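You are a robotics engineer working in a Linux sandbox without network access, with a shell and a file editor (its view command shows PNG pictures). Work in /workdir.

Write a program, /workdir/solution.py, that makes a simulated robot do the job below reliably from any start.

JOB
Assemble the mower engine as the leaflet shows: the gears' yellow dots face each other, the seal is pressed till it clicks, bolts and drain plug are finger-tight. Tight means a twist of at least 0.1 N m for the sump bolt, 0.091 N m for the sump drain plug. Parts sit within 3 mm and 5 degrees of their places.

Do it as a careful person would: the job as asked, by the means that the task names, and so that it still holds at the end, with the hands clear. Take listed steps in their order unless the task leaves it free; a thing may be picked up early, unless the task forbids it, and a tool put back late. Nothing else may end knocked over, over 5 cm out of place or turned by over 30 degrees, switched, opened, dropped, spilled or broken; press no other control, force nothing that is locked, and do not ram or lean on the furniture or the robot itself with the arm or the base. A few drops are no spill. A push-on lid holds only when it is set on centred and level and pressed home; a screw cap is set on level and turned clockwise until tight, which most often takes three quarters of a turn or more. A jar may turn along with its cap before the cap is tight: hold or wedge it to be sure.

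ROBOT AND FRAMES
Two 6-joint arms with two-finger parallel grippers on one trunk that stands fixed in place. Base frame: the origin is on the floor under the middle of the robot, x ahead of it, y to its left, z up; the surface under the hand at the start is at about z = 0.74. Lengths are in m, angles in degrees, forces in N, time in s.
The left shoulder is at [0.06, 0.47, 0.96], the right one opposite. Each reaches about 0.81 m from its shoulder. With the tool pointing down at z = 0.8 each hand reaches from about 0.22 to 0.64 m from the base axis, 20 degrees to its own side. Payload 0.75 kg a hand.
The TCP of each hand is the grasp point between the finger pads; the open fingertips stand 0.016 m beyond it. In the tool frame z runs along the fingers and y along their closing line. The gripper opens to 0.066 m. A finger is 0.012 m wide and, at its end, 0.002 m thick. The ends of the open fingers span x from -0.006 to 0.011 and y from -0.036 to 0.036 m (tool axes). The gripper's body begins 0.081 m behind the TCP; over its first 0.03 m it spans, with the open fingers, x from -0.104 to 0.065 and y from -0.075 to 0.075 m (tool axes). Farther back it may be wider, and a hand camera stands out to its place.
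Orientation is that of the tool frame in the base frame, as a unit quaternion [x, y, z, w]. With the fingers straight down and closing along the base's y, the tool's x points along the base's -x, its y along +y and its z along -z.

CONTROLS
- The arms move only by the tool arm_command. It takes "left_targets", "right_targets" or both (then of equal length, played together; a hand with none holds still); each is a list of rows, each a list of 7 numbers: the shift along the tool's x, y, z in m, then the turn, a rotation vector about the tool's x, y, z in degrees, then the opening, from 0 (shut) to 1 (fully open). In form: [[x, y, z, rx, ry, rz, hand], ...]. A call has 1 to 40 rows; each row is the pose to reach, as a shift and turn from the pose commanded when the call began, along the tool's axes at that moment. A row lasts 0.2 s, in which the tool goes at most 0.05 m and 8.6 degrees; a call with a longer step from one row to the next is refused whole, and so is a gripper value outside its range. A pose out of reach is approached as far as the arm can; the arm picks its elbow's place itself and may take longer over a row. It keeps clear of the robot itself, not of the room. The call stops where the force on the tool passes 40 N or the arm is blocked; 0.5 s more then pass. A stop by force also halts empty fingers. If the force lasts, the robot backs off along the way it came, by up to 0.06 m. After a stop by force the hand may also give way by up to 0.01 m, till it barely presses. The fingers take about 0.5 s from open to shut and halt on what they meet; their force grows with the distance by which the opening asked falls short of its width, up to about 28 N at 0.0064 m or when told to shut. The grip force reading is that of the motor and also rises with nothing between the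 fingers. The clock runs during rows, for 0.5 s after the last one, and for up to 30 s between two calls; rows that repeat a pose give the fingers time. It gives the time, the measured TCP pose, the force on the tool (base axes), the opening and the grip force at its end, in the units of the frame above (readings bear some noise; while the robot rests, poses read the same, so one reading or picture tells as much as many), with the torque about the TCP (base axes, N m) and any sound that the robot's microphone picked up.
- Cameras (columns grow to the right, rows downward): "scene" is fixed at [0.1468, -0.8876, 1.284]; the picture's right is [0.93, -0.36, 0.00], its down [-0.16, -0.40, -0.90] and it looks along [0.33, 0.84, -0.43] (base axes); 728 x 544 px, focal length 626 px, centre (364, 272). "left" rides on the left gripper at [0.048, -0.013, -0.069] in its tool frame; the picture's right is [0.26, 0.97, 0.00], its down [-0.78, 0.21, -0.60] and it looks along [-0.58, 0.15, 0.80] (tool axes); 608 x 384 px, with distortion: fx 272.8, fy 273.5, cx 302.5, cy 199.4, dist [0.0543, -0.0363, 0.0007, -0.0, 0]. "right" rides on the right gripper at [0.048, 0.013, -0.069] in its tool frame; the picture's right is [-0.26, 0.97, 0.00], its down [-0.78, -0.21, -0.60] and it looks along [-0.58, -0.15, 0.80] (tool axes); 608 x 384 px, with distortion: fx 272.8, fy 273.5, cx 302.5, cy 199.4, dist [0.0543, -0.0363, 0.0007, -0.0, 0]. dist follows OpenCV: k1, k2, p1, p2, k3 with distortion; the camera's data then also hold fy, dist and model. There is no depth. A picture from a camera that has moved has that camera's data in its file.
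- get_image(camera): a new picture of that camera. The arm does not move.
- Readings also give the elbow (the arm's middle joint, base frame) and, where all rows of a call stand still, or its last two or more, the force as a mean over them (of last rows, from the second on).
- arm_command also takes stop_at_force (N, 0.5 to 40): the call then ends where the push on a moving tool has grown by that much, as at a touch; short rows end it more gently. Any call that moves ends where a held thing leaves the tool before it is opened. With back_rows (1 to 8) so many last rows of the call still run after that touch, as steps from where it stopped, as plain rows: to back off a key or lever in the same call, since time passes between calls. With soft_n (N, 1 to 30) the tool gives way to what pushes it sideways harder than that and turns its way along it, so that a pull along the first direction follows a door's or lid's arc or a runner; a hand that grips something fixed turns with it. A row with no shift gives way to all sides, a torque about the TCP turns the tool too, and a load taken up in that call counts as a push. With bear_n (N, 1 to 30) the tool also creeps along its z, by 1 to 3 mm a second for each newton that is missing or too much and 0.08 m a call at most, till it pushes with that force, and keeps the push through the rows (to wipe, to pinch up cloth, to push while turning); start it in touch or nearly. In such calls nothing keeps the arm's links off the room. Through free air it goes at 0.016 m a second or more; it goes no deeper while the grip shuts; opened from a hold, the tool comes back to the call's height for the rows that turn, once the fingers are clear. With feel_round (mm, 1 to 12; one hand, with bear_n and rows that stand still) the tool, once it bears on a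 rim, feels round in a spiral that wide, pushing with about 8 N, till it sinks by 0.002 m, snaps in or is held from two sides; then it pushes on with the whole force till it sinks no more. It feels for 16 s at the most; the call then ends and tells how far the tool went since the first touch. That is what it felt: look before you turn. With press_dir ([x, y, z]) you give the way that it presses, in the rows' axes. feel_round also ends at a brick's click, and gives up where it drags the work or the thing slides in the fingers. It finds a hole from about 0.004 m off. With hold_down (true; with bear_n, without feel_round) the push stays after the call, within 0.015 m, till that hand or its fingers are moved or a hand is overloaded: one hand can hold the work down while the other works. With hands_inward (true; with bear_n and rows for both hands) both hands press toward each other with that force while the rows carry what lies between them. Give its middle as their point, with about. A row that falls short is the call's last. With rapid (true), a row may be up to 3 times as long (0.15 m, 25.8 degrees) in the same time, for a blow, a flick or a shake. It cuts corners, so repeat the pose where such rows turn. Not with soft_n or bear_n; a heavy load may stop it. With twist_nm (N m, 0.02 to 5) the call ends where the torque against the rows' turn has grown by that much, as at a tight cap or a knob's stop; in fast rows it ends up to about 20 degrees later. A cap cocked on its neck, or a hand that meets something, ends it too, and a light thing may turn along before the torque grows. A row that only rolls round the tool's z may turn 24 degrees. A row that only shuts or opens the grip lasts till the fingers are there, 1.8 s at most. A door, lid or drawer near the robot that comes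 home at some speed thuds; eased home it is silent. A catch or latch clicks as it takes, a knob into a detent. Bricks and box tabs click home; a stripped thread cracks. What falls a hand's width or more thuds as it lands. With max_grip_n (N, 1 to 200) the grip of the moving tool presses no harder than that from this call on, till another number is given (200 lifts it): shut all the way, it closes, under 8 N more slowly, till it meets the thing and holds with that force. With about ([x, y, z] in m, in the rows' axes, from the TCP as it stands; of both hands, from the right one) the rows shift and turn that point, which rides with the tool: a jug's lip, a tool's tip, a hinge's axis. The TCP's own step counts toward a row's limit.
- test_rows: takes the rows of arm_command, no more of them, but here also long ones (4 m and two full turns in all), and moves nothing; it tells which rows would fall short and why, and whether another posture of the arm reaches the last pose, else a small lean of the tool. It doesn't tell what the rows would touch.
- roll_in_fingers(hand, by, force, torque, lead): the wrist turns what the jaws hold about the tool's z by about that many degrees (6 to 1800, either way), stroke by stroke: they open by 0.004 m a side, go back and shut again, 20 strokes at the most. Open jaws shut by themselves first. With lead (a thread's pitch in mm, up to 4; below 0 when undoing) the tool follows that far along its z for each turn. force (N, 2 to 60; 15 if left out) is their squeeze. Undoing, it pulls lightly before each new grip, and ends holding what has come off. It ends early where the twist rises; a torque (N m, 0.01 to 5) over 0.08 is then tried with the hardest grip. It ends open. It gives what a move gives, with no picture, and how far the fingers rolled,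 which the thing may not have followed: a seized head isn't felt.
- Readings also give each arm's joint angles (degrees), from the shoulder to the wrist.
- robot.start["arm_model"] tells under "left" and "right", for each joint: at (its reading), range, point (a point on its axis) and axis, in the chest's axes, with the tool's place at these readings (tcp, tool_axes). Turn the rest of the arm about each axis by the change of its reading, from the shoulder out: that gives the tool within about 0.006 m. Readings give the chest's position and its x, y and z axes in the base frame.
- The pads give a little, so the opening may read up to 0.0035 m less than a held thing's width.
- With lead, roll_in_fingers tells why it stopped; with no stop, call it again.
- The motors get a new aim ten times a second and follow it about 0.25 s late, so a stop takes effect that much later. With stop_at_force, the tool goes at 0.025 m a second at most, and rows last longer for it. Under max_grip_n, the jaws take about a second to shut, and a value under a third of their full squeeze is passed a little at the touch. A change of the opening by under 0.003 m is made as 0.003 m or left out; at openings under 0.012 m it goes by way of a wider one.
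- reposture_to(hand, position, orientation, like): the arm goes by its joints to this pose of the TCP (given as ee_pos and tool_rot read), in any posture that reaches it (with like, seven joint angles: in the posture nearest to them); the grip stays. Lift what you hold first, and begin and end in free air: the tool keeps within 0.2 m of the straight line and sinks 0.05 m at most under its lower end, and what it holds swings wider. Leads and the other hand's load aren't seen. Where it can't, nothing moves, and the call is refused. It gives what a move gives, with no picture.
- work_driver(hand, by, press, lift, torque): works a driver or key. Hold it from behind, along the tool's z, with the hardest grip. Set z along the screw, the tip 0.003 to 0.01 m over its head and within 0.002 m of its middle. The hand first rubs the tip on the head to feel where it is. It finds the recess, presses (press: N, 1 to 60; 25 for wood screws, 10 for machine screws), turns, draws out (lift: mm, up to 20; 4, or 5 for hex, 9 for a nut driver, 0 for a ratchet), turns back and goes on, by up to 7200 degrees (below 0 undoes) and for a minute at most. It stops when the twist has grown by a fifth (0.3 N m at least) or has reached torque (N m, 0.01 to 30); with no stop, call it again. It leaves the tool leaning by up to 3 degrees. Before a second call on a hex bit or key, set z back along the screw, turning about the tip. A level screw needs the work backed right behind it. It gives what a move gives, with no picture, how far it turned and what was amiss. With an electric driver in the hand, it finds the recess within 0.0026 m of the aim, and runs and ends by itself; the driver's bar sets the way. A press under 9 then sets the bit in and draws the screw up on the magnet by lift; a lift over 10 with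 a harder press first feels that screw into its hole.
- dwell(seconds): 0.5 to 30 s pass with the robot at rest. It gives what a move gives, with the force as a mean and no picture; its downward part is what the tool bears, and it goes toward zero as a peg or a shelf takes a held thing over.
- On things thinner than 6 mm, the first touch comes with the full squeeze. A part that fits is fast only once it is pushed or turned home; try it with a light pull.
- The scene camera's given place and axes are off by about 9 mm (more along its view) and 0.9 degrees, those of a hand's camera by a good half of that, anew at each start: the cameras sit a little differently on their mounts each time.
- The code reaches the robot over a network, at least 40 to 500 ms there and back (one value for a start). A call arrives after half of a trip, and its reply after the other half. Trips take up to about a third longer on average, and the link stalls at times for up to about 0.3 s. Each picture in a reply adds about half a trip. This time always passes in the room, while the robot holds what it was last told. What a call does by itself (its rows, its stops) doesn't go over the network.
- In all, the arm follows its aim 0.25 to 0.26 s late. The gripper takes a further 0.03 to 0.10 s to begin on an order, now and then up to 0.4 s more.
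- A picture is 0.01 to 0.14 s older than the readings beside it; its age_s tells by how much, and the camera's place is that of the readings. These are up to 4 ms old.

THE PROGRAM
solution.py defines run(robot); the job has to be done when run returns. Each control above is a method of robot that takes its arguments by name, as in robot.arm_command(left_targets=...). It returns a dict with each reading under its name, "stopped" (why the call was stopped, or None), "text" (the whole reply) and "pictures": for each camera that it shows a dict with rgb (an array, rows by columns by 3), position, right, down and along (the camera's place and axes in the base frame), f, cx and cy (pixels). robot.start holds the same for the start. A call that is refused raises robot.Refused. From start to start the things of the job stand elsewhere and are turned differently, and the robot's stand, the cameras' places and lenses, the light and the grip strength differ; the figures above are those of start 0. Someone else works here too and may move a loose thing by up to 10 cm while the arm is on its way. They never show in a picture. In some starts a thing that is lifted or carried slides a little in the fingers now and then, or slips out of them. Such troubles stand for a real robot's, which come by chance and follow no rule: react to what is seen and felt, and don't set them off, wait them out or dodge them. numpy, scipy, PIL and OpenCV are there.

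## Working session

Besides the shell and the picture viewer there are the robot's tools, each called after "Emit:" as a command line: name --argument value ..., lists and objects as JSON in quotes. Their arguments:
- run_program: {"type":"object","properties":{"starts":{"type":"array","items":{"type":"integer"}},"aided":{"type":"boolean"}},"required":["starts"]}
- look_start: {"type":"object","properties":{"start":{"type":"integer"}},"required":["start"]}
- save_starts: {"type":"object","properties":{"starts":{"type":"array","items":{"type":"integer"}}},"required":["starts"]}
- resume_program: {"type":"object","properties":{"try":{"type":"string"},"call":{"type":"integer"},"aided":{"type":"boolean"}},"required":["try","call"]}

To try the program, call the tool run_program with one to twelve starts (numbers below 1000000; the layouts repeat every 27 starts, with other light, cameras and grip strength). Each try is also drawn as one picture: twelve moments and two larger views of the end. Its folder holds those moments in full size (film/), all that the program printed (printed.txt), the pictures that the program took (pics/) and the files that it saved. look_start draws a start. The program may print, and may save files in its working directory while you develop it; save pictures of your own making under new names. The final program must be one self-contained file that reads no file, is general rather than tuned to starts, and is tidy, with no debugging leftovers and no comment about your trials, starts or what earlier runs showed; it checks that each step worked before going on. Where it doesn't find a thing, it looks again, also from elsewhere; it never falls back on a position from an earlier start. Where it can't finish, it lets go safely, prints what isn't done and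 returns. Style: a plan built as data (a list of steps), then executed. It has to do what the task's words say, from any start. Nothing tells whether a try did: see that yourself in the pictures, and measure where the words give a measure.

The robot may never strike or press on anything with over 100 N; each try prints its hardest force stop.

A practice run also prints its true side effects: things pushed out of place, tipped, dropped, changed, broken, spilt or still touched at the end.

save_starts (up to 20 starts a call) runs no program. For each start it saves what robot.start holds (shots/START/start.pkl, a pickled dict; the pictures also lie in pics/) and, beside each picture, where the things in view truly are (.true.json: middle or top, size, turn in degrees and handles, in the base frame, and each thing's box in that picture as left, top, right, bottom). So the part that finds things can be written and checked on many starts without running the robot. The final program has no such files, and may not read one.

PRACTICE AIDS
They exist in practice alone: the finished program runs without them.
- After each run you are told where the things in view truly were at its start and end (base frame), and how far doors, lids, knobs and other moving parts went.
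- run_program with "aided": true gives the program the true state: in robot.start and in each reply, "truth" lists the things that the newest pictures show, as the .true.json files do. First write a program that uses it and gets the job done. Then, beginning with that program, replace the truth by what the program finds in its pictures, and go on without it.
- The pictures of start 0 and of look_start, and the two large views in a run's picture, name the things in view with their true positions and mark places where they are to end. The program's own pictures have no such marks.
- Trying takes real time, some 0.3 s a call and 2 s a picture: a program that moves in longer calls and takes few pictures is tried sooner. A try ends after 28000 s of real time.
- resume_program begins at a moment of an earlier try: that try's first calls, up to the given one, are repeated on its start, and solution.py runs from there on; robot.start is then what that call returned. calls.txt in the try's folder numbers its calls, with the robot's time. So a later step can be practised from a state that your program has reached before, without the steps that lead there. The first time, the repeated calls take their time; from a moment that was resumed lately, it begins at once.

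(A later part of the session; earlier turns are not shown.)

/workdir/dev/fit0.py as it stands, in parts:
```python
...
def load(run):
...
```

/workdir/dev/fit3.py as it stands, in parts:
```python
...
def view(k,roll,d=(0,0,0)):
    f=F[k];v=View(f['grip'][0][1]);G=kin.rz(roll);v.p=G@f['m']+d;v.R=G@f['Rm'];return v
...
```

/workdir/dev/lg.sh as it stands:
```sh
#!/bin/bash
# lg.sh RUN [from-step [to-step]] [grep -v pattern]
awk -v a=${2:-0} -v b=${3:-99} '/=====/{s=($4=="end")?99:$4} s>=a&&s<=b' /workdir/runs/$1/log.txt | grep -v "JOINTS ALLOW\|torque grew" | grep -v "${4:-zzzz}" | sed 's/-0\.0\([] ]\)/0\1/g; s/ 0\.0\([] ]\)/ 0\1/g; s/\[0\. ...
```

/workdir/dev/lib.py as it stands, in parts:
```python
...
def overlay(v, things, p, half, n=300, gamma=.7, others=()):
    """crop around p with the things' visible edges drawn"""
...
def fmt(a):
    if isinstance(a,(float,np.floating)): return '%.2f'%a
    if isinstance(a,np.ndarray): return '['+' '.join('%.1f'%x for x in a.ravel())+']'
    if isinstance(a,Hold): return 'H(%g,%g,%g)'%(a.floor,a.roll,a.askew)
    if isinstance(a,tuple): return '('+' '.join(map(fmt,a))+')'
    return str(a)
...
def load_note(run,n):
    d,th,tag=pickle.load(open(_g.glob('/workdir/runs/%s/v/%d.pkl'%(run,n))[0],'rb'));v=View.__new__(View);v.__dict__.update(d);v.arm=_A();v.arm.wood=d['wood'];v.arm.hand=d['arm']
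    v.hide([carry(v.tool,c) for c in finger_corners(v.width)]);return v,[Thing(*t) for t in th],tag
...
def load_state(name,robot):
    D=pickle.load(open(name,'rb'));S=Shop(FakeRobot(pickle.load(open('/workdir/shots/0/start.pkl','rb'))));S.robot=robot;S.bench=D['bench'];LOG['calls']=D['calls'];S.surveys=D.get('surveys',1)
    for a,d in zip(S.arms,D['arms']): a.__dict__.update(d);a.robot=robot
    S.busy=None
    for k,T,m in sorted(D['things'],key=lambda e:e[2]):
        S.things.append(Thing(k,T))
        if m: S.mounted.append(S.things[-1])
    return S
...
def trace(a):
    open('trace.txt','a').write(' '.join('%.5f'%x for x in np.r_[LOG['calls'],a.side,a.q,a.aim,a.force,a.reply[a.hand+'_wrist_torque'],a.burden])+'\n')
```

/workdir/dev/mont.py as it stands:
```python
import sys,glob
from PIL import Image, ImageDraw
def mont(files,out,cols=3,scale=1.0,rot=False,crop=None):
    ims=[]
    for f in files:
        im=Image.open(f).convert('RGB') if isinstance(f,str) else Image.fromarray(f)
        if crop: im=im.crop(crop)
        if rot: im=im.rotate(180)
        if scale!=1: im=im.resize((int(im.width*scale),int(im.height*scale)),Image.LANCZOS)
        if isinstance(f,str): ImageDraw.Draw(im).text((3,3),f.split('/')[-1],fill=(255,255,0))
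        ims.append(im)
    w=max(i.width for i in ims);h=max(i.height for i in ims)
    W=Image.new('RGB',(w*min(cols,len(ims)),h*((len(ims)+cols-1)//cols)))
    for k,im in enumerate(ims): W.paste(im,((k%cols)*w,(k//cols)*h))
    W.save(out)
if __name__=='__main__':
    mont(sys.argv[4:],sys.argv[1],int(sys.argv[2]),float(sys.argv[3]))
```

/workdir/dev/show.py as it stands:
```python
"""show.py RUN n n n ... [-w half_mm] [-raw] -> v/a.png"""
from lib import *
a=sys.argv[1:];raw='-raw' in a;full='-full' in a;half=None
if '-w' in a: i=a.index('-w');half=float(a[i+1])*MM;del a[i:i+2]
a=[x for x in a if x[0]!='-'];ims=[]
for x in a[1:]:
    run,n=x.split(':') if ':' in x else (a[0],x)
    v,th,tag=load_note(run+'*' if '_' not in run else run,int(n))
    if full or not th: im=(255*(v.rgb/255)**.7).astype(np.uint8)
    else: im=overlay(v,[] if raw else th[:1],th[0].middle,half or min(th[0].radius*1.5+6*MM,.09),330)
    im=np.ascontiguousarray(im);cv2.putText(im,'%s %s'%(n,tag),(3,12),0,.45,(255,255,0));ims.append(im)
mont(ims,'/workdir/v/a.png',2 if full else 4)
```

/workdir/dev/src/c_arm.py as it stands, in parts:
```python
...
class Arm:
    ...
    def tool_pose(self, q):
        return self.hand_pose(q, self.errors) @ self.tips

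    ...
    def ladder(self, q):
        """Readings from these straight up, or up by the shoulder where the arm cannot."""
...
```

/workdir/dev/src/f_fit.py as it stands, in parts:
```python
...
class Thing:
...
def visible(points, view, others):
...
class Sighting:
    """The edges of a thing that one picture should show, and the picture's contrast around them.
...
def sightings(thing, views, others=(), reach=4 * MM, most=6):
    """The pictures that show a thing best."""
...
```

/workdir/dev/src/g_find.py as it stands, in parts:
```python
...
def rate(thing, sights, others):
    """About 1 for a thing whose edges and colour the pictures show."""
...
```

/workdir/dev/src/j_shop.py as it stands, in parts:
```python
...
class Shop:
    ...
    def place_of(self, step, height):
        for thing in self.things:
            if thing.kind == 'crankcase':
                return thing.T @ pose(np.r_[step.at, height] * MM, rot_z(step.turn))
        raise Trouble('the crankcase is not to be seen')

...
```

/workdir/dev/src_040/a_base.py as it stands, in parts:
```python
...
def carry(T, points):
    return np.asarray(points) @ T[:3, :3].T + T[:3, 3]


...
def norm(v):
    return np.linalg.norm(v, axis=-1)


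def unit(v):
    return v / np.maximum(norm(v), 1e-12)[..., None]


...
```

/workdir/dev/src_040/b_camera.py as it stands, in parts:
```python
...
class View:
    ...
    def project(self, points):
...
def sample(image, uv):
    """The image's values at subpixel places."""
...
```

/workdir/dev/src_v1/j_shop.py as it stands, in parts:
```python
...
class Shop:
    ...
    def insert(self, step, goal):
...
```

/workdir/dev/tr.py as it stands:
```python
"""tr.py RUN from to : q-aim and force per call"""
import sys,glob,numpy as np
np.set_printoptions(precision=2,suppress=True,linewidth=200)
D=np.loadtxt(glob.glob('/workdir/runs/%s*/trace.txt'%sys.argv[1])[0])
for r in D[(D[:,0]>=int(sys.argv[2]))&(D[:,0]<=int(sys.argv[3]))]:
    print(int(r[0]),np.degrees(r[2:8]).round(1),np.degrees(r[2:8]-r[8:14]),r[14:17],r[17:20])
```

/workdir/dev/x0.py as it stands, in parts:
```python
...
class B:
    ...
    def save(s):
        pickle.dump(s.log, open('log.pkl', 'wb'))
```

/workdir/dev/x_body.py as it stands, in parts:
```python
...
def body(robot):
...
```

```bash
cd /workdir
W=150 dev/lg.sh 042_start1 0 9999 'xxxx' | tail -50
```

```text
46 ===== 7 dowel real 58 cpu 3
46 pick dowel right 2.91 H(12,0,0) 20.00
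50 recognise dowel [0.5 0.5 0 0 0.0 0] 0.94 #8
62 at grip [0.2 0.1 0.4 -0.1 0.3 0.2]
63 recognise dowel [-0.1 0 0.1 0 0.0 0] 0.93 #9
64 shut 8.60 29.40 [-1.7 0 0.5 0.1 -0.6 -0.1]
66 slid? 0.38 1.14 [2.6 -0.2 -0.2 0 0.5 0]
66 measure dowel [2.6 -0.2 -0.2 0 0.5 0] 1.14 8.60 #10
68 measure dowel [0.1 -0.1 0 0 0.3 0] 1.05 8.60 #11
76 over mouth [0.2 -0.1 -2.8 -0.3 0.1 0.1]
77 dipped -0.19 [0.8 0.4 0 0 -0.2 0.1] [-7.5 -7.9 6.8]
78 bear 8.00 [-0.5 0.3 3.2 -0.2 -0.5 0.2] [1.9 4.9 10.9]
79 bear 8.00 [-0.4 0.3 3.0 -0.1 -0.5 0.1] [1.9 3.7 11.5]
80 bear 11.00 [-0.3 -0.1 -0.8 -0.7 -0.8 0.6] [3.3 5.3 14.7]
81 measure dowel [1.4 -0.3 -0.1 0.1 3.7 -0.2] 1.18 8.60 #12
83 bear 8.00 [-0.7 0.4 0.8 -0.4 -0.5 0.4] [-4.4 -3.3 10.6]
84 bear 11.60 [-0.9 0.4 -0.8 -0.6 -0.7 0.5] [-0.3 2.6 15.9]
87 seated 0.16 [0.6 -0.1 0 1.1 0.7 0.6] [-0.2 1.7 -2.9]
91 gauge dowel [-0.2 0.1 2.0 0 0 74.4] 2.05 1.27 #13
91 stand right 2.02 0.00
93 gauge dowel [-0.3 -0.1 1.3 0 0 74.4] 1.34 1.11 #14
93 stand left 0.50 0.00
98 touched [0.1 0.5 2.1 0.2 0.3 -0.2] [-2.8 3.2 3.1]
99 bear 8.00 [0.5 0.7 4.9 0.1 0.1 -0.1] [-2.3 1.7 10.0]
100 bear 11.60 [1.0 1.5 4.0 0 0.0 0] [1.4 -1.6 15.2]
101 bear 11.60 [1.3 1.6 3.8 0.2 0.2 0] [-2.9 4.7 16.7]
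102 bear 15.20 [1.3 1.6 3.6 0.1 0.1 0.1] [1.2 -1.9 24.2]
103 bear 18.80 [1.4 1.6 3.8 0.2 0.1 0.1] [-4.1 5.7 23.9]
104 bear 22.40 [1.4 1.6 3.8 0.2 0 0.1] [-2.0 5.0 28.9]
105 bear 26.00 [0.8 1.1 3.8 0.1 0.2 0.1] [-3.3 4.3 31.4]
105 pressed [0.8 1.1 0.8 0.1 0.2 0.1] [-3.3 4.3 31.4]
108 gauge dowel [-0.3 -0.1 0.7 0 0 74.4] 0.67 1.03 #15
108 true dowel z 0.2 yaw -12.00 tilt 0 engine -64.8
108 ===== 8 gasket real 131 cpu 6
108 pick gasket left 0.67 H(-1.5,0,0) 0.01
110 recognise gasket [-0.3 -0.1 0.2 0 0.0 0.1] 1.03 #16
115 touch [-0.3 -0.2 0.6 0.2 0 0] [-0.6 0.2 1.0]
116 at grip [-0.1 -0.6 0.8 0.2 -0.1 0.1]
117 recognise gasket [-0.1 0.6 0.1 0 0 0] 1.02 #17
118 STOPPED stopped in row 2 (left hand): the held thing left the tool; the commanded pose is now the measured one
118 shut 16.60 29.80 [0.3 0 -0.8 0 -0.1 0]
121 measure gasket [0.1 0 -0.2 -0.3 -0.5 -0.2] 1.02 16.60 #18
123 measure gasket [-0.4 0.1 0.3 0.1 -0.1 0.3] 1.00 16.60 #19
125 measure gasket [0 0 0 0 0 0.0] 0.99 16.60 #20
136 over mouth [0 0.4 -3.7 0.4 0.1 0]
137 dipped -1.14 [0.4 -1.4 0.1 0.1 0 0] [-1.9 1.6 2.7]
140 stand left 0.00 0.00
143 gauge gasket [0.9 -0.9 -0.9 -0.3 -0.1 0.3] -0.39 0.97 #21
143 true gasket z 0.3 yaw -90.00 tilt 0 engine -64.8
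143 ===== end
```

```bash
cd /workdir; awk '/^--- 11[5-9] /{p=1} /^--- 120 /{p=0} p' runs/042_start1/texts.txt | cut -c1-420 | grep -v "right"; grep -h -A0 "shut 1[5-8]\.\|held thing" runs/04[12]_start*/log.txt
```

```text
--- 115 arm_command
t: 182.0
left_ee_pos: [0.3728, 0.3189, 0.7671]
left_tool_rot: [0.019, 1.0, 0.017, -0.015]
left_contact_force: [-0.6, 0.2, 1.0]
left_wrist_torque: [-0.03, -0.05, 0.01]
left_gripper_width: 0.031
left_finger_force: 0.0
left_joint angles: [26.3, 24.4, 0.0, 119.3, -1.5, 38.7, 25.4]
left_elbow: [0.2201, 0.3911, 1.209]
left joints allow a turn about the tool's z of: [200.0, -150.0]
chest position: [-0.0002, -0.0001, 0.9602]
chest axes: [[1.0, 0.0, 0.0], [0.0, 1.0, 0.0], [0.0, 0.0, 1.0]]
--- 116 arm_command
t: 183.5
left_ee_pos: [0.3726, 0.3193, 0.7669]
left_tool_rot: [0.019, 1.0, 0.017, -0.015]
left_contact_force: [1.7, -1.0, -1.1]
left_wrist_torque: [-0.05, 0.02, 0.04]
left_gripper_width: 0.031
left_finger_force: 0.1
left_joint angles: [26.3, 24.4, 0.0, 119.4, -1.6, 38.7, 25.3]
left_elbow: [0.2201, 0.3911, 1.209]
left joints allow a turn about the tool's z of: [200.0, -150.0]
chest position: [-0.0002, -0.0001, 0.9602]
chest axes: [[1.0, 0.0, 0.0], [0.0, 1.0, 0.0], [0.0, 0.0, 1.0]]
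--- 117 get_image

--- 118 arm_command
t: 185.3
left_ee_pos: [0.3726, 0.3192, 0.7669]
left_tool_rot: [0.019, 1.0, 0.017, -0.015]
left_contact_force: [-0.6, 0.0, -0.8]
left_mean force: [-0.1, -0.49, -0.49]
left_wrist_torque: [-0.07, -0.11, -0.01]
left_gripper_width: 0.0166
left_finger_force: 29.8
left_joint angles: [26.3, 24.4, 0.0, 119.3, -1.6, 38.7, 25.4]
left_elbow: [0.2201, 0.3911, 1.209]
left joints allow a turn about the tool's z of: [200.0, -150.0]
chest position: [-0.0002, -0.0001, 0.9602]
chest axes: [[1.0, 0.0, 0.0], [0.0, 1.0, 0.0], [0.0, 0.0, 1.0]]
stopped in row 2 (left hand): the held thing left the tool; the commanded pose is now the measured one
--- 119 reposture_to
t: 186.2
left_ee_pos: [0.3726, 0.3193, 0.7669]
left_tool_rot: [0.018, 1.0, 0.017, -0.015]
left_contact_force: [1.1, -0.1, -0.2]
left_wrist_torque: [-0.07, -0.05, 0.01]
left_gripper_width: 0.0166
left_finger_force: 30.1
left_joint angles: [26.3, 24.4, 0.0, 119.4, -1.6, 38.7, 25.5]
left_elbow: [0.2201, 0.3911, 1.209]
chest position: [-0.0002, -0.0001, 0.9602]
chest axes: [[1.0, 0.0, 0.0], [0.0, 1.0, 0.0], [0.0, 0.0, 1.0]]
 151   207 STOPPED stopped in row 3 (right hand): the held thing left the tool; the commanded pose is now the measured one
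--
 475   772 shut 17.70 3.90 [0.2 -0.0 -0.2 -0.0 0.0 -0.1]
--
 503   806 STOPPED stopped in row 6 (left hand): the held thing left the tool; the commanded pose is now the measured one
--
 298   414 shut 17.90 3.40 [-0.1 -0.0 0.6 0.0 -0.0 -0.1]
--
 466   772 shut 17.80 4.70 [1.2 -0.0 0.6 -0.0 0.2 -0.0]
--
 482   794 STOPPED stopped in row 3 (left hand): the held thing left the tool; the commanded pose is now the measured one
--
 118   185 STOPPED stopped in row 2 (left hand): the held thing left the tool; the commanded pose is now the measured one
 118   185 shut 16.60 29.80 [0.3 -0.0 -0.8 0.0 -0.1 -0.0]
--
 305   429 shut 17.90 3.00 [1.5 0.0 -1.8 -0.0 -0.3 0.1]
--
 396   636 shut 18.00 3.60 [-0.9 0.0 -1.9 -0.0 0.1 -0.3]
--
 122   180 shut 17.90 3.20 [-1.5 0.0 -1.1 0.0 -0.3 -0.2]
--
 356   539 shut 18.10 3.20 [0.0 -0.0 -1.2 0.0 0.1 0.1]
--
 134   222 shut 18.00 3.70 [-0.5 -0.0 -0.6 -0.0 -0.2 0.6]
```

```bash
cd /workdir; ls runs | grep "^03[01]"; grep -n "gripper_width\|finger_force\|stopped\|^---" runs/030_start3/texts.txt | awk -F: '{$1="";print}' | tr '\n' ' ' | sed 's/ --- /\n/g' | grep -v get_image | tail -32 | cut -c1-260; tail -20 runs/030_start3/calls.txt | cut -c1-200
```

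```text
030_start0
030_start3
030_start4
030_start5
030_start6
030_start7
031_start3
031_start7

1 reposture_to  left_gripper_width  0.0661  left_finger_force  0.1  right_gripper_width  0.0661  right_finger_force  0.0 
2 arm_command  left_gripper_width  0.0661  left_finger_force  0.0  right_gripper_width  0.0661  right_finger_force  0.1 
3 reposture_to  left_gripper_width  0.0661  left_finger_force  0.1  right_gripper_width  0.0661  right_finger_force  0.1 
4 arm_command  left_gripper_width  0.0661  left_finger_force  0.1  right_gripper_width  0.0661  right_finger_force  0.1 
5 arm_command  left_gripper_width  0.0281  left_finger_force  0.1  right_gripper_width  0.0661  right_finger_force  0.0 
7 arm_command  left_gripper_width  0.0281  left_finger_force  0.0  right_gripper_width  0.0661  right_finger_force  0.1 
8 arm_command  left_gripper_width  0.0281  left_finger_force  0.0  right_gripper_width  0.0661  right_finger_force  0.0 
9 arm_command  left_gripper_width  0.0281  left_finger_force  0.1  right_gripper_width  0.0661  right_finger_force  0.1 
10 arm_command  left_gripper_width  0.02  left_finger_force  0.1  right_gripper_width  0.0661  right_finger_force  0.0 
11 arm_command  left_gripper_width  0.0165  left_finger_force  33.2  right_gripper_width  0.0661  right_finger_force  0.1  stopped in row 3 (left hand)  the held thing left the tool; the commanded pose is now the measured one 
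13 arm_command  left_gripper_width  0.0165  left_finger_force  33.4  right_gripper_width  0.0661  right_finger_force  0.0 
15 arm_command  left_gripper_width  0.0165  left_finger_force  32.7  right_gripper_width  0.0661  right_finger_force  0.2 
16 arm_command  left_gripper_width  0.0275  left_finger_force  0.1  right_gripper_width  0.0661  right_finger_force  0.1 
17 arm_command  left_gripper_width  0.0275  left_finger_force  0.1  right_gripper_width  0.0661  right_finger_force  0.1 
1 0.9 s reposture_to
2 5.0 s arm_command
3 6.0 s reposture_to
4 8.9 s arm_command
5 12.9 s arm_command
6 13.1 s get_image
7 15.4 s arm_command
8 16.3 s arm_command
9 17.2 s arm_command
10 18.6 s arm_command
11 20.2 s arm_command
12 20.4 s get_image
13 22.1 s arm_command
14 22.3 s get_image
15 24.7 s arm_command
16 26.2 s arm_command
17 27.8 s arm_command
```

```bash
cd /workdir; ls runs | grep "^029"; for r in 029_start3 029_start7; do echo $r; grep -n "gripper_width\|finger_force\|stopped\|^---" runs/$r/texts.txt | awk -F: '{$1="";print}' | tr '\n' ' ' | sed 's/ --- /\n/g; s/_gripper_width//g; s/_finger_force//g' | grep -v get_image | tail -9 | cut -c1-200; cat runs/$r/log.txt | tail -8 | cut -c1-150; done; ls dev/*.py | tr '\n' ' '
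```

```text
029_start0
029_start3
029_start4
029_start5
029_start6
029_start7
029_start3
4 arm_command  left  0.0661  left  0.1  right  0.0661  right  0.1 
5 arm_command  left  0.0281  left  0.1  right  0.0661  right  0.0 
7 arm_command  left  0.0281  left  0.0  right  0.0661  right  0.1 
8 arm_command  left  0.0281  left  0.0  right  0.0661  right  0.1 
9 arm_command  left  0.0174  left  3.7  right  0.0661  right  0.1 
11 arm_command  left  0.0174  left  4.1  right  0.0661  right  0.0 
13 arm_command  left  0.0174  left  3.9  right  0.0661  right  0.0 
14 arm_command  left  0.0284  left  0.0  right  0.0661  right  0.1 
15 arm_command  left  0.0284  left  0.0  right  0.0661  right  0.0 
   4     9 (52.85 27.50) 19.50
   4     9 (-56.80 -79.15) 19.25
   4     9 (6.80 59.10) 19.25
   4     9 (-4.20 -99.80) 19.25
   4     9 move left (0.01 (0 0 0))
   6    13 recognise gasket [-0.6 0.2 0.4 -0.0 0.0 0.1] 1.02 #1
  10    18 shut 17.40 3.70 #2
  12    20 lifted 17.40 4.10 #3
029_start7
7 arm_command  left  0.0281  left  0.1  right  0.0661  right  0.0 
8 arm_command  left  0.0281  left  0.0  right  0.0661  right  0.1 
9 arm_command  left  0.0281  left  0.0  right  0.0661  right  0.1 
10 arm_command  left  0.0281  left  0.2  right  0.0661  right  0.1 
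11 arm_command  left  0.0174  left  4.0  right  0.0661  right  0.0 
13 arm_command  left  0.0174  left  4.4  right  0.0661  right  0.2 
15 arm_command  left  0.0174  left  3.7  right  0.0661  right  0.3 
16 arm_command  left  0.0284  left  0.1  right  0.0661  right  0.1 
17 arm_command  left  0.0284  left  0.1  right  0.0661  right  0.1 
   4    10 (52.85 27.50) 19.50
   4    10 (-56.80 -79.15) 19.25
   4    10 (6.80 59.10) 19.25
   4    10 (-4.20 -99.80) 19.25
   4    10 move left (0.01 (0 0 0))
   6    14 recognise gasket [0.0 0.3 0.2 0.0 0.0 0.1] 1.02 #1
  12    21 shut 17.40 4.00 #2
  14    23 lifted 17.40 4.40 #3
dev/ba0.py dev/build.py dev/cal_runs.py dev/cam.py dev/circ.py dev/cu.py dev/e1.py dev/e2.py dev/e3.py dev/e4.py dev/ed.py dev/fit0.py dev/fit1.py dev/fit2.py dev/fit3.py dev/kin.py dev/lib.py dev/mont.py dev/pick_survey.py dev/plot.py dev/show.py dev/showfull.py dev/showtip.py dev/t_bolt.py dev/t_cal.py dev/t_cal2.py dev/t_chk.py dev/t_col.py dev/t_dim.py dev/t_dim2.py dev/t_drift.py dev/t_find.py dev/t_fix.py dev/t_foul.py dev/t_gas.py dev/t_gas2.py dev/t_gas3.py dev/t_grip.py dev/t_meas.py dev/t_reach.py dev/t_servo.py dev/t_spring.py dev/t_step.py dev/tr.py dev/x0.py dev/x_body.py dev/x_plug.py dev/x_servo.py dev/x_servo2.py dev/x_servo3.py dev/x_survey.py 
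```

```bash
cd /workdir; W=135 dev/lg.sh 042_start6 7 7 'xxxx' | head -70; grep -h "shut 3[2-6]" runs/039*/log.txt
```

```text
78 ===== 7 dowel real 105 cpu 5
78 pick dowel right 4.07 H(12,0,0) 30.00
82 recognise dowel [-0.4 0 -0.1 0 0.0 0] 1.33 #13
88 at grip [-0.7 -0.4 0.4 -0.1 0.1 0]
89 recognise dowel [0 0.1 -0.2 0 0.0 0] 1.27 #14
90 shut 8.60 33.00 [-0.6 0 0.1 0.1 -0.3 0.1]
92 measure dowel [0.4 0 -0.2 -0.1 1.0 0] 1.39 8.60 #15
94 measure dowel [0.1 -0.1 0 0.1 0.2 0] 1.03 8.60 #16
96 over mouth [-0.6 -0.8 -3.3 -0.3 0.3 -0.4]
97 dipped -1.26 [0.8 -0.2 0 0.0 -0.1 -0.4] [-1.5 -2.3 8.2]
98 bear 8.00 [-1.4 0.3 -2.2 -0.9 -0.5 0.9] [4.9 6.0 10.2]
99 slid? 0.61 0.80 [2.1 0 -1.7 0 25.0 -0.1]
99 measure dowel [2.1 0 -1.7 0 25.0 -0.1] 0.80 8.60 #17
105 over mouth [-0.4 -0.2 -2.9 0.3 0.6 -0.4]
106 dipped -3.08 [0 1.1 0 0.5 -0.2 -0.4] [-2.5 -2.9 5.4]
107 bear 8.00 [0.9 -1.8 -0.1 -1.0 -1.0 0.8] [1.9 2.4 14.1]
108 measure dowel [-0.8 -0.1 -0.4 0.1 -0.2 0] 0.87 8.60 #18
110 bear 8.00 [3.1 -4.3 -2.0 -0.9 -1.3 0.4] [3.1 3.4 13.2]
117 seated 2.11 [-2.0 0.2 0 -0.5 -0.3 0.1] [-1.2 -1.1 0.9]
121 gauge dowel [-0.3 -0.3 -2.3 0 0 85.1] -2.32 0.57 #19
121 stand left 0.95 0.00
125 gauge dowel [-0.4 0.8 14.2 0 0 85.1] 14.24 0.59 #20
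125 stand right 3.15 0.00
129 gauge dowel [-0.1 -0.4 -2.1 0 0 85.1] -2.06 0.59 #21
129 TROUBLE the dowel does not show in its place
202 stock dowel [0.4 0 0.8] 0.69
202 found
202 TROUBLE the dowel is not to be seen
274 stock camshaft [0.5 -0.1 0.8] 0.76
274 stock governor gear [0.4 -0.1 0.7] 0.85
274 found (camshaft [482.5 -57.2 778.5] 0.00 0.75) (dowel [216.0 -164.8 757.0] 90.00 0.80)
274 pick dowel right 19.63 H(12,0,0) 54.07
276 recognise dowel [2.1 2.7 0 0.0 0 -9.4] 0.31 #22
276 TROUBLE the dowel is not where it was
349 stock dowel [0.2 -0.2 0.8] 0.24
349 found (dowel [540.6 270.0 754.8] 0.55 1.25)
352 recognise cover [0.3 0.6 0.2 0 0.0 0.1] 1.00 #23
359 at grip [0.2 0.4 0.8 0 0.8 -0.2]
360 recognise cover [-0.1 0.2 -0.1 0 0.0 0] 0.96 #24
361 shut 45.60 32.70 [0.4 0 -0.7 -0.1 -0.5 0.2]
363 slid? 0.48 0.98 [7.5 0.2 2.6 -0.8 13.7 3.1]
363 measure cover [7.5 0.2 2.6 -0.8 13.7 3.1] 0.98 45.40 #25
365 slid? 0.36 0.51 [3.4 0 1.5 0.1 8.7 0.5]
365 measure cover [-0.6 -0.2 0.7 0 -0.1 0.3] 0.36 44.30 #26
371 down [-1.3 1.3 -5.8 0.1 0.5 0.3]
375 recognise cover [-2.3 2.3 0.2 0 0.0 -6.4] 0.99 #27
375 pick dowel left inf H(12,0,0) 140.25
375 TROUBLE no hand can bring the dowel to its place
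447 stock timing gear [0.3 -0.1 0.7] 0.76
447 stock dowel [0.5 0.3 0.8] 0.47
447 found (timing gear [278.1 -76.6 747.0] 0.00 0.76)
447 TROUBLE the dowel is not to be seen
447 FAIL Traceback (most recent call last):
File "/workdir/dev/lib.py", line 117, in drive
try: S.carry_out(len(S.mounted),PLAN[i]);true_note(S,i)
~~~~~~~~~~~^^^^^^^^^^^^^^^^^^^^^^^^
File "/workdir/dev/src/j_shop.py", line 485, in carry_out
raise Trouble('the %s could not be fitted' % step.kind)
lib.Trouble: the dowel could not be fitted

 890  1415 shut 34.30 0.80 [-0.8 -0.0 0.4 0.0 -0.4 -0.1]
```

```bash
cd /workdir/dev; OMP_NUM_THREADS=1 python show.py 042_start6 16 21 -w 30
```

```text
(no output)
```

View /workdir/v/a.png

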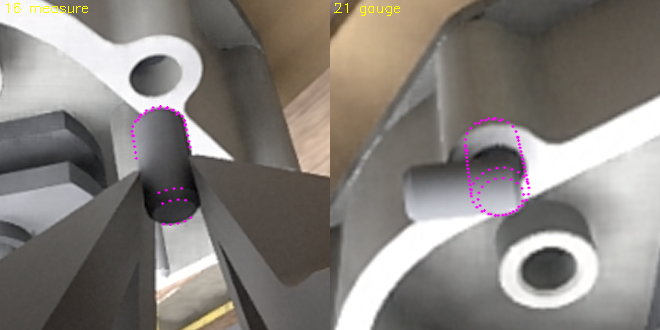

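```bash
cd /workdir/dev; OMP_NUM_THREADS=1 python show.py 042_start6 17 18 19 -w 25; cp ../v/a.png ../v/b.png;  OMP_NUM_THREADS=1 python show.py 042_start6 17 18 19 -w 25 -raw; python -c "
from PIL import Image
a,b=Image.open('/workdir/v/a.png'),Image.open('/workdir/v/b.png')
c=Image.new('RGB',(a.width,a.height*2));c.paste(b,(0,0));c.paste(a,(0,a.height));c.save('/workdir/v/a.png')"; python tr.py 042_start6 94 118 | cut -c1-170
```

```text
95 [  41.8   50.8   55.4   34.7   77.4 -100. ] [-0.08  0.64 -0.55 -0.7   0.64  0.5 ] [ 0.  -0.2  1. ] [-0.12  0.06  0.09]
96 [  41.8   50.8   55.7   35.    77.3 -100.7] [ 0.03  1.34  0.12 -0.29 -0.1   0.3 ] [ 4.2  3.8 -0.5] [-0.08 -0.02  0.02]
97 [  41.9   51.3   55.7   35.1   77.4 -100.7] [ 0.07 -0.15  0.39 -0.12  0.07 -0.07] [-1.5 -2.3  8.2] [-0.16  0.1   0.12]
98 [  42.3   51.7   55.6   34.    77.  -100.6] [ 0.44  0.23 -0.85  1.27  0.33 -0.04] [ 4.9  6.  10.2] [0.08 0.17 0.1 ]
100 [ 42.5  51.7  54.7  33.2  78.  -99.9] [ 0.4   2.77  0.63 -0.76 -0.39 -0.11] [ -0.5   1.2 -10.3] [ 0.14 -0.13 -0.14]
101 [  34.7   58.6   52.8   57.7   86.1 -112.7] [ 0.29  0.52  0.5  -0.73 -0.15  0.17] [-6.4 -4.1  1.6] [-0.03 -0.15 -0.09]
102 [  34.7   58.6   52.8   57.3   86.1 -112.7] [ 0.04  1.36  0.31 -0.25  0.01  0.26] [-0.9 -1.  -0.6] [0.06 0.07 0.07]
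103 [  34.7   58.6   52.3   57.5   86.2 -112.7] [ 0.06  1.35 -0.16 -0.57  0.14  0.24] [-4.8 -4.2  0.5] [-0.04 -0.11 -0.1 ]
104 [  34.8   58.6   52.5   57.4   86.3 -112.4] [ 0.07  0.38 -0.14 -0.44  0.06  0.06] [0.6 0.  1.5] [ 0.07  0.05 -0.02]
105 [  34.8   58.7   52.6   57.4   86.2 -112.5] [ 0.05  0.42  0.36 -0.4   0.    0.32] [2.5 1.  1. ] [-0.04  0.05  0.05]
106 [  34.6   59.6   52.2   57.5   86.5 -112.4] [-0.08  0.31 -0.09 -0.14  0.29  0.07] [-2.5 -2.9  5.4] [-0.05  0.07  0.02]
107 [  34.7   59.4   52.3   56.5   86.1 -112.8] [ 0.11 -0.23 -1.01  2.03  0.8   0.26] [ 1.9  2.4 14.1] [0.2  0.2  0.05]
109 [  34.4   59.4   53.1   57.9   85.9 -113.2] [-0.21  0.14  0.18 -0.53  0.6   0.29] [ 1.6 -0.8  6.6] [-0.1   0.16  0.2 ]
110 [  34.4   59.4   52.9   56.3   85.4 -113.5] [-0.22 -0.37 -0.33  1.97  0.22 -0.36] [ 3.1  3.4 13.2] [ 0.28  0.2  -0.01]
111 [  34.    60.    53.    58.3   86.  -113.7] [-0.37  0.39  0.38 -0.96  0.04  0.2 ] [-4.8 -5.5  2.2] [-0.09 -0.07 -0.03]
112 [  34.    60.2   52.6   58.5   86.1 -113.3] [-0.82  1.51 -0.01 -0.28  0.81  0.37] [ 0.4 -4.9  3. ] [-0.04  0.25  0.23]
113 [  34.    60.2   52.6   58.5   86.  -113.3] [-0.8   1.34  0.25 -0.83  0.15  0.67] [ 2.9 -2.9 -0.2] [-0.05  0.03  0.04]
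114 [  34.    60.2   52.6   58.5   86.  -113.9] [-0.92  1.36  0.26 -0.46  0.15  0.39] [ 0.  -3.5  0.5] [-0.07 -0.05  0.03]
115 [  34.2   60.2   52.4   58.6   86.  -113.7] [-0.74  1.36  0.03 -0.65  0.11  0.16] [ 2.5 -0.6  0.4] [-0.05  0.    0.02]
116 [  34.3   60.2   52.4   58.6   86.  -113.7] [-0.81  1.37  0.2   0.4   0.1  -0.16] [3.7 0.8 2.4] [ 0.08  0.03 -0.01]
117 [  34.4   60.1   52.4   58.4   86.  -113.4] [-0.74  1.25  0.22  0.25  0.01  0.06] [-1.2 -1.1  0.9] [ 0.08 -0.05 -0.16]
118 [  34.4   60.1   52.2   58.1   86.1 -113.3] [ 0.07  1.45  0.11 -0.49  0.02  0.08] [ 3.5  2.7 -0.9] [0.04 0.03 0.04]
```

View /workdir/v/a.png

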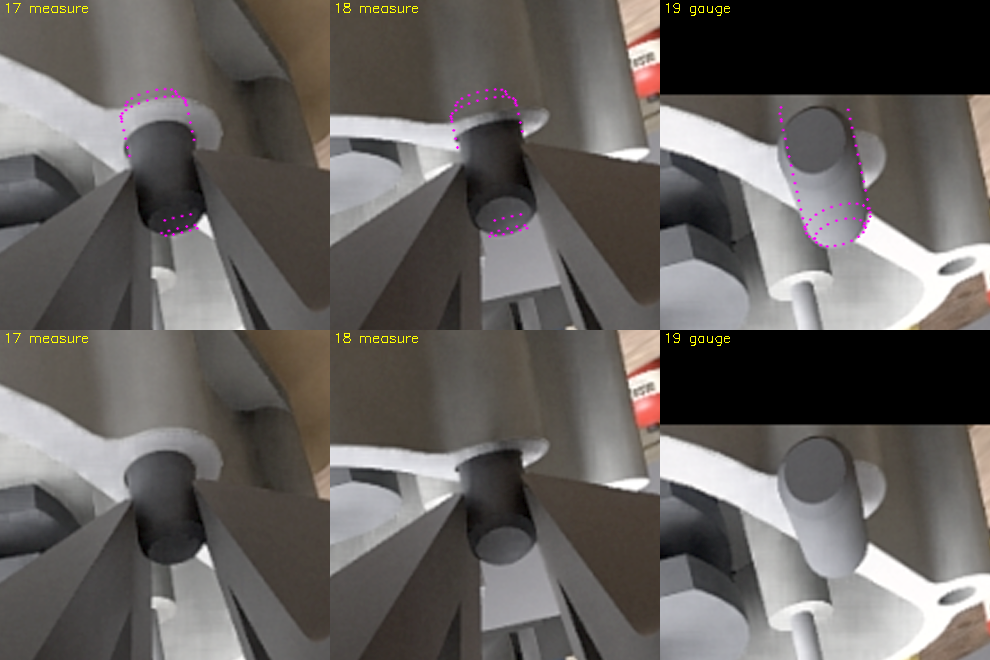

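```bash
cd /workdir/dev; W=135 ./lg.sh 042_start6 6 6 'recog\|stand' | head -30; cat show.py; cat t_meas.py
```

```text
4 ===== 6 dowel real 4 cpu 0
4 pick dowel right 3.05 H(12,0,0) 0.00
12 at grip [0.6 -0.1 0 -0.1 0 -0.2]
14 shut 8.60 32.70 [-1.0 0 -0.2 0 0.0 0.1]
16 measure dowel [0 -0.1 0 0 0.3 0] 1.07 8.60 #3
18 measure dowel [0.1 0 -0.3 0 0.1 0] 1.22 8.60 #4
21 down [-0.7 -1.8 -0.2 -0.5 0.3 0]
25 pick dowel left 0.04 H(12,0,0) 0.00
32 at grip [0.1 0.6 -0.4 0 0.2 0.1]
34 shut 8.60 33.30 [0.3 0 0.5 0 0.2 -0.1]
36 measure dowel [-0.1 0.1 -0.4 -0.2 -0.2 0] 1.22 8.60 #8
38 slid? 0.99 1.12 [6.5 0.3 -2.1 -0.1 21.8 0.2]
38 measure dowel [0.5 0.1 0 0 1.5 0] 0.99 8.60 #9
42 over mouth [-1.2 0.9 -3.8 0.5 0.5 -0.7]
43 dipped -2.67 [-1.1 0.5 0 0.2 0.3 -0.6] [1.5 0 6.6]
44 bear 8.00 [0.9 -0.3 1.4 -0.2 -0.3 0.1] [1.1 -1.5 8.4]
45 bear 11.00 [0.9 -0.4 -0.4 0 -0.3 0] [3.3 -2.7 13.1]
46 slid? 0.82 1.07 [-2.8 -0.5 1.3 -0.2 -22.1 -0.6]
46 measure dowel [-2.8 -0.5 1.3 -0.2 -22.1 -0.6] 1.07 8.60 #10
51 seated 1.95 [-1.0 0.4 0 1.1 -1.6 -0.1] [-1.6 4.1 7.1]
55 gauge dowel [-0.3 1.0 8.4 0 -0.1 -159.9] 8.37 0.99 #11
65 touched [0.1 -1.4 8.3 0.9 0 0.1] [-0.2 1.1 1.7]
66 bear 8.00 [-0.5 -0.6 7.2 0.5 0 -0.3] [4.8 -4.5 10.5]
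67 bear 8.00 [-0.2 -0.5 6.5 0.3 -0.1 -0.2] [1.4 -2.2 9.8]
68 bear 8.00 [0.3 0.4 5.4 0.2 -0.1 -0.1] [1.1 -1.0 11.4]
69 bear 8.00 [0.8 0.5 4.6 0.3 -0.1 -0.1] [-0.9 2.5 10.9]
70 bear 8.00 [0.9 0.6 4.6 0.3 0 -0.1] [0.4 0.3 11.5]
71 bear 11.60 [1.2 1.1 4.3 0 0 -0.1] [-0.2 2.5 18.1]
72 bear 15.20 [1.1 1.2 4.2 0.1 0 -0.1] [1.1 0.2 21.3]
73 bear 18.80 [1.1 1.3 4.3 0.1 0 -0.1] [1.1 0 27.0]
"""show.py RUN n n n ... [-w half_mm] [-raw] -> v/a.png"""
from lib import *
a=sys.argv[1:];raw='-raw' in a;full='-full' in a;half=None
if '-w' in a: i=a.index('-w');half=float(a[i+1])*MM;del a[i:i+2]
a=[x for x in a if x[0]!='-'];ims=[]
for x in a[1:]:
    run,n=x.split(':') if ':' in x else (a[0],x)
    v,th,tag=load_note(run+'*' if '_' not in run else run,int(n))
    if full or not th: im=(255*(v.rgb/255)**.7).astype(np.uint8)
    else: im=overlay(v,[] if raw else th[:1],th[0].middle,half or min(th[0].radius*1.5+6*MM,.09),330)
    im=np.ascontiguousarray(im);cv2.putText(im,'%s %s'%(n,tag),(3,12),0,.45,(255,255,0));ims.append(im)
mont(ims,'/workdir/v/a.png',2 if full else 4)
"""replays in-hand measures of a run offline: t_meas.py RUN n n n (each from the result of the one before)"""
from lib import *
import lib
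run=sys.argv[1];ns=[int(a) for a in sys.argv[2:]];ims=[]
lib.note=lambda *a,**k: print(' '.join(map(fmt,a)))
v,th,_=load_note(run,ns[0]);L=Load.__new__(Load);L.thing=th[0];L.inside=inverse(v.tool)@th[-1].T;L.score=L.usual=1.2
for n in ns:
    v,th,_=load_note(run,n);A=v.arm;A.look=lambda:v;A.tool=v.tool;A.width=v.width;L.arm=A;t0=time.time();L.measure([]);print('  %.1fs'%(time.time()-t0))
    ims.append(overlay(v,[L.thing.at(L.T)],L.thing.at(L.T).middle,min(L.thing.radius*1.3+3*MM,.09),330))
mont(ims,'/workdir/v/a.png',4)
```

```bash
cd /workdir; grep -A1 "slid?" runs/042_start*/log.txt | grep -v "^--" | sed 's/runs\/042_//; s/\/log.txt. *[0-9]* *[0-9]*//; s/-0\.0\([] ]\)/0\1/g' | paste - - | sed 's/\tstart[0-9]*//' | cut -c1-150
```

```text
start1 slid? 0.38 1.14 [2.6 -0.2 -0.2 0.0 0.5 0] measure dowel [2.6 -0.2 -0.2 0.0 0.5 0] 1.14 8.60 #10
start12 slid? 1.00 1.14 [3.9 0.7 3.2 -0.4 21.1 0.2] measure dowel [0.1 0.1 0.2 -0.1 0.6 0.0] 1.00 8.70 #34
start3 slid? 0.51 1.12 [6.1 0.3 -8.8 0.0 25.1 0.2] measure dowel [6.1 0.3 -8.8 0.0 25.1 0.2] 1.12 8.70 #40
start5 slid? 0.33 1.24 [-2.6 -0.1 -1.0 0.2 -2.5 -0.4] measure timing gear [-2.6 -0.1 -1.0 0.2 -2.5 -0.4] 1.24 37.30 #3
start5 slid? 0.16 0.88 [4.8 -0.2 2.9 -0.1 30.6 0.1] measure dowel [4.8 -0.2 2.9 -0.1 30.6 0.1] 0.88 8.60 #27
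start5 slid? 1.07 1.18 [2.8 -0.1 1.1 0.0 14.9 0] measure dowel [0.4 0 -0.2 0.1 0.9 0] 1.07 8.60 #41
start6 slid? 0.99 1.12 [6.5 0.3 -2.1 -0.1 21.8 0.2] measure dowel [0.5 0.1 0 0 1.5 0] 0.99 8.60 #9
start6 slid? 0.82 1.07 [-2.8 -0.5 1.3 -0.2 -22.1 -0.6] measure dowel [-2.8 -0.5 1.3 -0.2 -22.1 -0.6] 1.07 8.60 #10
start6 slid? 0.61 0.80 [2.1 0.0 -1.7 0 25.0 -0.1] measure dowel [2.1 0.0 -1.7 0 25.0 -0.1] 0.80 8.60 #17
start6 slid? 0.48 0.98 [7.5 0.2 2.6 -0.8 13.7 3.1] measure cover [7.5 0.2 2.6 -0.8 13.7 3.1] 0.98 45.40 #25
start6 slid? 0.36 0.51 [3.4 0 1.5 0.1 8.7 0.5] measure cover [-0.6 -0.2 0.7 0 -0.1 0.3] 0.36 44.30 #26
```

```bash
cd /workdir; for r in 042_start5 042_start3; do grep -B4 -A3 "TROUBLE" runs/$r/log.txt | grep -v "stock" | sed 's/-0\.0\([] ]\)/0\1/g; s/^ *//' | cut -c1-140; echo; done
```

```text
164   228 bear 11.00 [-3.4 0.1 1.6 0 0.6 -0.2] [-0.3 1.0 17.2]
165   230 bear 11.00 [-4.9 -0.5 -0.7 -0.2 1.0 -0.1] [-1.6 -0.1 16.0]
166   230 slid? 0.16 0.88 [4.8 -0.2 2.9 -0.1 30.6 0.1]
166   230 measure dowel [4.8 -0.2 2.9 -0.1 30.6 0.1] 0.88 8.60 #27
166   230 TROUBLE the right arm does not reach
167   230 measure dowel [1.8 -0.3 -0.9 0.1 8.9 0.1] 0.98 8.60 #28
169   236 measure dowel [-0.1 -0.1 0.2 0.1 -0.7 0.1] 1.08 8.60 #29
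171   239 down [-0.2 -0.8 0.4 -0.1 0.1 -0.1]

102   144 bear 8.00 [0.0 0.1 -1.1 0.0 0 0.5] [4.3 -4.2 8.3]
103   144 measure bearing [0.9 0.1 -0.2 0.4 7.6 -0.1] 0.92 42.60 #19
105   149 bear 8.00 [1.1 -1.0 -2.0 -0.5 -0.2 0.2] [6.3 -8.2 11.9]
105   149 seated -0.47 [-1.2 1.2 0.0 0.5 0.2 -0.2] [6.3 -8.2 11.9]
107   152 TROUBLE the left arm does not reach
108   152 gauge bearing [0.8 -0.5 34.4 0 0 -29.9] 34.45 0.88 #20
108   152 stand left 2.54 2.00
109   155 STOPPED stopped in row 8 (left hand): the force on the tool passed its limit at 40 N (the readings are from after the stop); the c
109   155 TROUBLE the left arm was stopped on its way
110   155 gauge bearing [1.1 -0.2 37.9 0 0.0 -29.9] 37.94 0.80 #21
110   155 stand left 1.22 0.00
113   162 gauge bearing [0.9 0.3 37.5 -0.1 0 -29.9] 37.52 0.87 #22
--
242   363 bear 11.00 [0.0 0.3 3.1 0.0 0.0 0.1] [-5.1 -4.5 16.9]
243   365 bear 14.00 [-4.0 -1.3 -4.7 -0.8 0.8 0.2] [-1.1 0.2 15.1]
244   365 slid? 0.51 1.12 [6.1 0.3 -8.8 0.0 25.1 0.2]
244   365 measure dowel [6.1 0.3 -8.8 0.0 25.1 0.2] 1.12 8.70 #40
245   367 TROUBLE the right arm does not reach
246   367 measure dowel [-0.1 0.1 0.2 0.0 0.1 0.1] 1.03 8.70 #41
248   373 measure dowel [-0.3 -0.1 0.2 0 -0.9 0] 1.30 8.70 #42
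251   377 down [-1.7 -0.5 -1.4 -0.3 0.4 0.3]
```

```bash
cd /workdir/dev; cat > t_pin.py <<'E'
from lib import *
import re
def rough(thing,view,others):
    r=thing.shape.high[0];L=thing.shape.high[2]
    a,z=np.meshgrid(np.arange(0,360,20)*DEG,np.arange(1.5*MM,L-1.4*MM,.5*MM))
    n=np.c_[np.cos(a.ravel()),np.sin(a.ravel()),0*a.ravel()];p=carry(thing.T,n*r+UP*z.ravel()[:,None]);n=n@thing.T[:3,:3].T
    k=(unit(view.eye-p)*n).sum(1)>.35;p=p[k];p=p[visible(p,view,others)]
    if len(p)<10: return -1,0
    img=np.sqrt(view.rgb+np.float32(6))@Sighting.BLEND.T
    d=norm(sample(img,view.project(p+thing.T[:3,2]*.6*MM))-sample(img,view.project(p-thing.T[:3,2]*.6*MM)))
    return (d**2/(d**2+.7**2)).mean(),len(p)
if __name__=='__main__':
  ims=[]
  for x in sys.argv[1:]:
    run,n=x.split(':');v,th,_=load_note(run,int(n));D=pickle.load(open(sorted(__import__('glob').glob('/workdir/runs/%s/s[0-9]*.pkl'%run))[0],'rb'))
    O=[Thing(k,T) for k,T,m in D['things'] if k=='crankcase']
    print(x,*[fmt((rate(t,sightings(t,[v],O),O),*rough(t,v,O))) for t in th])
    ims+=[overlay(v,[t],th[-1].middle,.02,200,others=O) for t in th]
  mont(ims,'/workdir/v/a.png',6)
E
OMP_NUM_THREADS=1 python t_pin.py 042_start6:17 042_start6:10 042_start6:18 042_start3:40 042_start5:27 042_start5:28 042_start1:12 042_start1:10 042_start6:9
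```

```text
042_start6:17 (0.80 0.31 128) (0.63 0.27 111)
042_start6:10 (1.07 -1 0) (0.82 0.23 72)
042_start6:18 (0.87 0.36 123) (0.57 0.37 121)
042_start3:40 (1.12 0.14 130) (0.48 0.07 114)
042_start5:27 (0.88 0.06 105) (0.15 -1 0)
042_start5:28 (0.98 0.19 131) (0.90 0.07 105)
042_start1:12 (1.18 -1 0) (1.01 -1 0)
042_start1:10 (1.14 -1 0) (0.10 -1 0)
042_start6:9 (0.99 0.10 80) (1.01 0.04 70)
```

View /workdir/v/a.png

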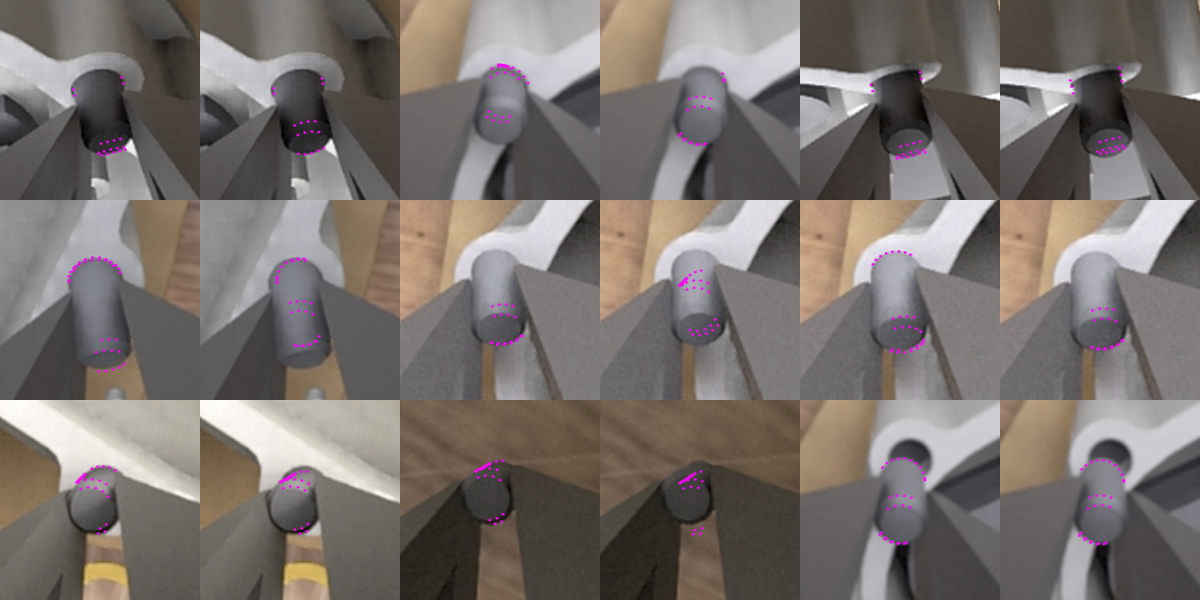

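```bash
cd /workdir/dev; W=135 ./lg.sh 042_start3 5 5 'recog' | head -22;  python tr.py 042_start3 104 110 | cut -c1-170; cat > /tmp/a.py <<'E'
import sys; sys.path.insert(0,'/workdir/dev')
from lib import *
S=load_state('/workdir/runs/042_start3/s5.pkl',None);a=S.arms[0]
tr=np.loadtxt('/workdir/runs/042_start3/trace.txt');E=S.place_of(PLAN[5],0)
print(E[:3,3])
for r in tr[(tr[:,0]>=104)&(tr[:,0]<=110)]:
    T=a.tool_pose(r[2:8]);print(int(r[0]),(T[:3,3]-E[:3,3])/MM,T[:3,2],T[:3,1])
q=tr[tr[:,0]==107][0,2:8]
for k in a.ladder(q)[:6]: T=a.tool_pose(k);print(k/DEG,(T[:3,3]-E[:3,3])/MM)
E
OMP_NUM_THREADS=1 python /tmp/a.py
```

```text
68 ===== 5 bearing real 88 cpu 4
68 pick bearing left 0.19 H(3,0,0) 0.00
76 at grip [0 0.3 -0.1 0 -0.1 0.1]
78 shut 42.60 32.80 [1.0 0 -0.8 0 0.2 0]
80 measure bearing [0.1 0.1 0.9 0.2 -2.5 -0.1] 0.98 42.60 #16
82 measure bearing [0.1 -0.2 -0.5 0.3 0.7 0] 0.97 42.60 #17
87 over mouth [-0.4 0.7 -2.7 -0.1 0.6 0.6]
88 dipped -7.78 [1.1 -0.6 0 -0.8 -0.2 0.6] [-2.1 2.8 -0.3]
89 measure bearing [0.3 0.2 -0.2 -0.1 0.9 0.1] 0.99 42.60 #18
99 over mouth [-0.2 -0.2 -2.6 0.4 0.5 -2.0]
100 dipped -3.45 [0.3 -0.1 0 0.4 0.4 -2.3] [-2.0 1.4 2.3]
101 bear 8.00 [0 0.1 0.3 0 0 0.7] [0.3 -0.1 9.9]
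102 bear 8.00 [0 0.1 -1.1 0 0 0.5] [4.3 -4.2 8.3]
103 measure bearing [0.9 0.1 -0.2 0.4 7.6 -0.1] 0.92 42.60 #19
105 bear 8.00 [1.1 -1.0 -2.0 -0.5 -0.2 0.2] [6.3 -8.2 11.9]
105 seated -0.47 [-1.2 1.2 0 0.5 0.2 -0.2] [6.3 -8.2 11.9]
107 TROUBLE the left arm does not reach
108 gauge bearing [0.8 -0.5 34.4 0 0 -29.9] 34.45 0.88 #20
108 stand left 2.54 2.00
109 STOPPED stopped in row 8 (left hand): the force on the tool passed its limit at 40 N (the readings are from after the stop); the co
109 TROUBLE the left arm was stopped on its way
110 gauge bearing [1.1 -0.2 37.9 0 0 -29.9] 37.94 0.80 #21
104 [ 49.1  60.6  26.   -1.9  97.2 138.5] [-0.11 -0.97  3.35  0.18 -2.07  0.45] [-4.7  4.8  0.2] [-0.22 -0.11  0.03]
105 [ 49.   62.1  23.8  -1.7  98.3 138.2] [-0.07 -0.9   1.4  -0.28 -1.56  0.25] [ 6.3 -8.2 11.9] [ 0.05 -0.03  0.06]
106 [ 49.1  62.3  23.4  -1.8  98.6 138.1] [ 0.05  1.71 -0.21 -0.01  0.24 -0.07] [ 2.8 -5.7 -0.5] [-0.05  0.    0.  ]
107 [ 49.   62.2  23.6  -1.7  98.7 138.1] [-0.01  1.59 -0.02  0.05  0.38 -0.1 ] [-0.9  0.9 -1. ] [-0.13 -0.06  0.03]
109 [ 48.9  60.8  25.8  -1.6  97.2 134.8] [  0.84  11.    -8.97  -3.84   7.35 136.53] [ 4.8 -5.6  3.8] [ 0.07  0.12 -0.01]
[0.44 0.04 0.74]
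104 [  0.56   3.53 133.12] [-0.    0.11 -0.99] [-1.   -0.02  0.  ]
105 [  1.45   3.23 129.3 ] [-0.01  0.11 -0.99] [-1.   -0.02  0.01]
106 [  1.22   2.99 129.48] [-0.01  0.11 -0.99] [-1.   -0.01  0.01]
107 [  0.94   3.9  129.89] [-0.01  0.12 -0.99] [-1.   -0.01  0.01]
109 [  1.97   4.34 132.49] [-0.01  0.11 -0.99] [-1.    0.04  0.01]
[ 49.02  62.2   23.57  -1.69  98.72 138.12] [  0.94   3.9  129.89]
[ 49.02  60.7   23.57  -1.69  98.72 138.12] [  2.36   2.29 144.94]
[ 49.02  59.2   23.57  -1.69  98.72 138.12] [  3.53   0.98 160.05]
[ 49.02  57.7   23.57  -1.69  98.72 138.12] [  4.43  -0.03 175.19]
[ 49.02  56.2   23.57  -1.69  98.72 138.12] [  5.08  -0.73 190.37]
[ 49.02  54.7   23.57  -1.69  98.72 138.12] [  5.47  -1.13 205.56]
```

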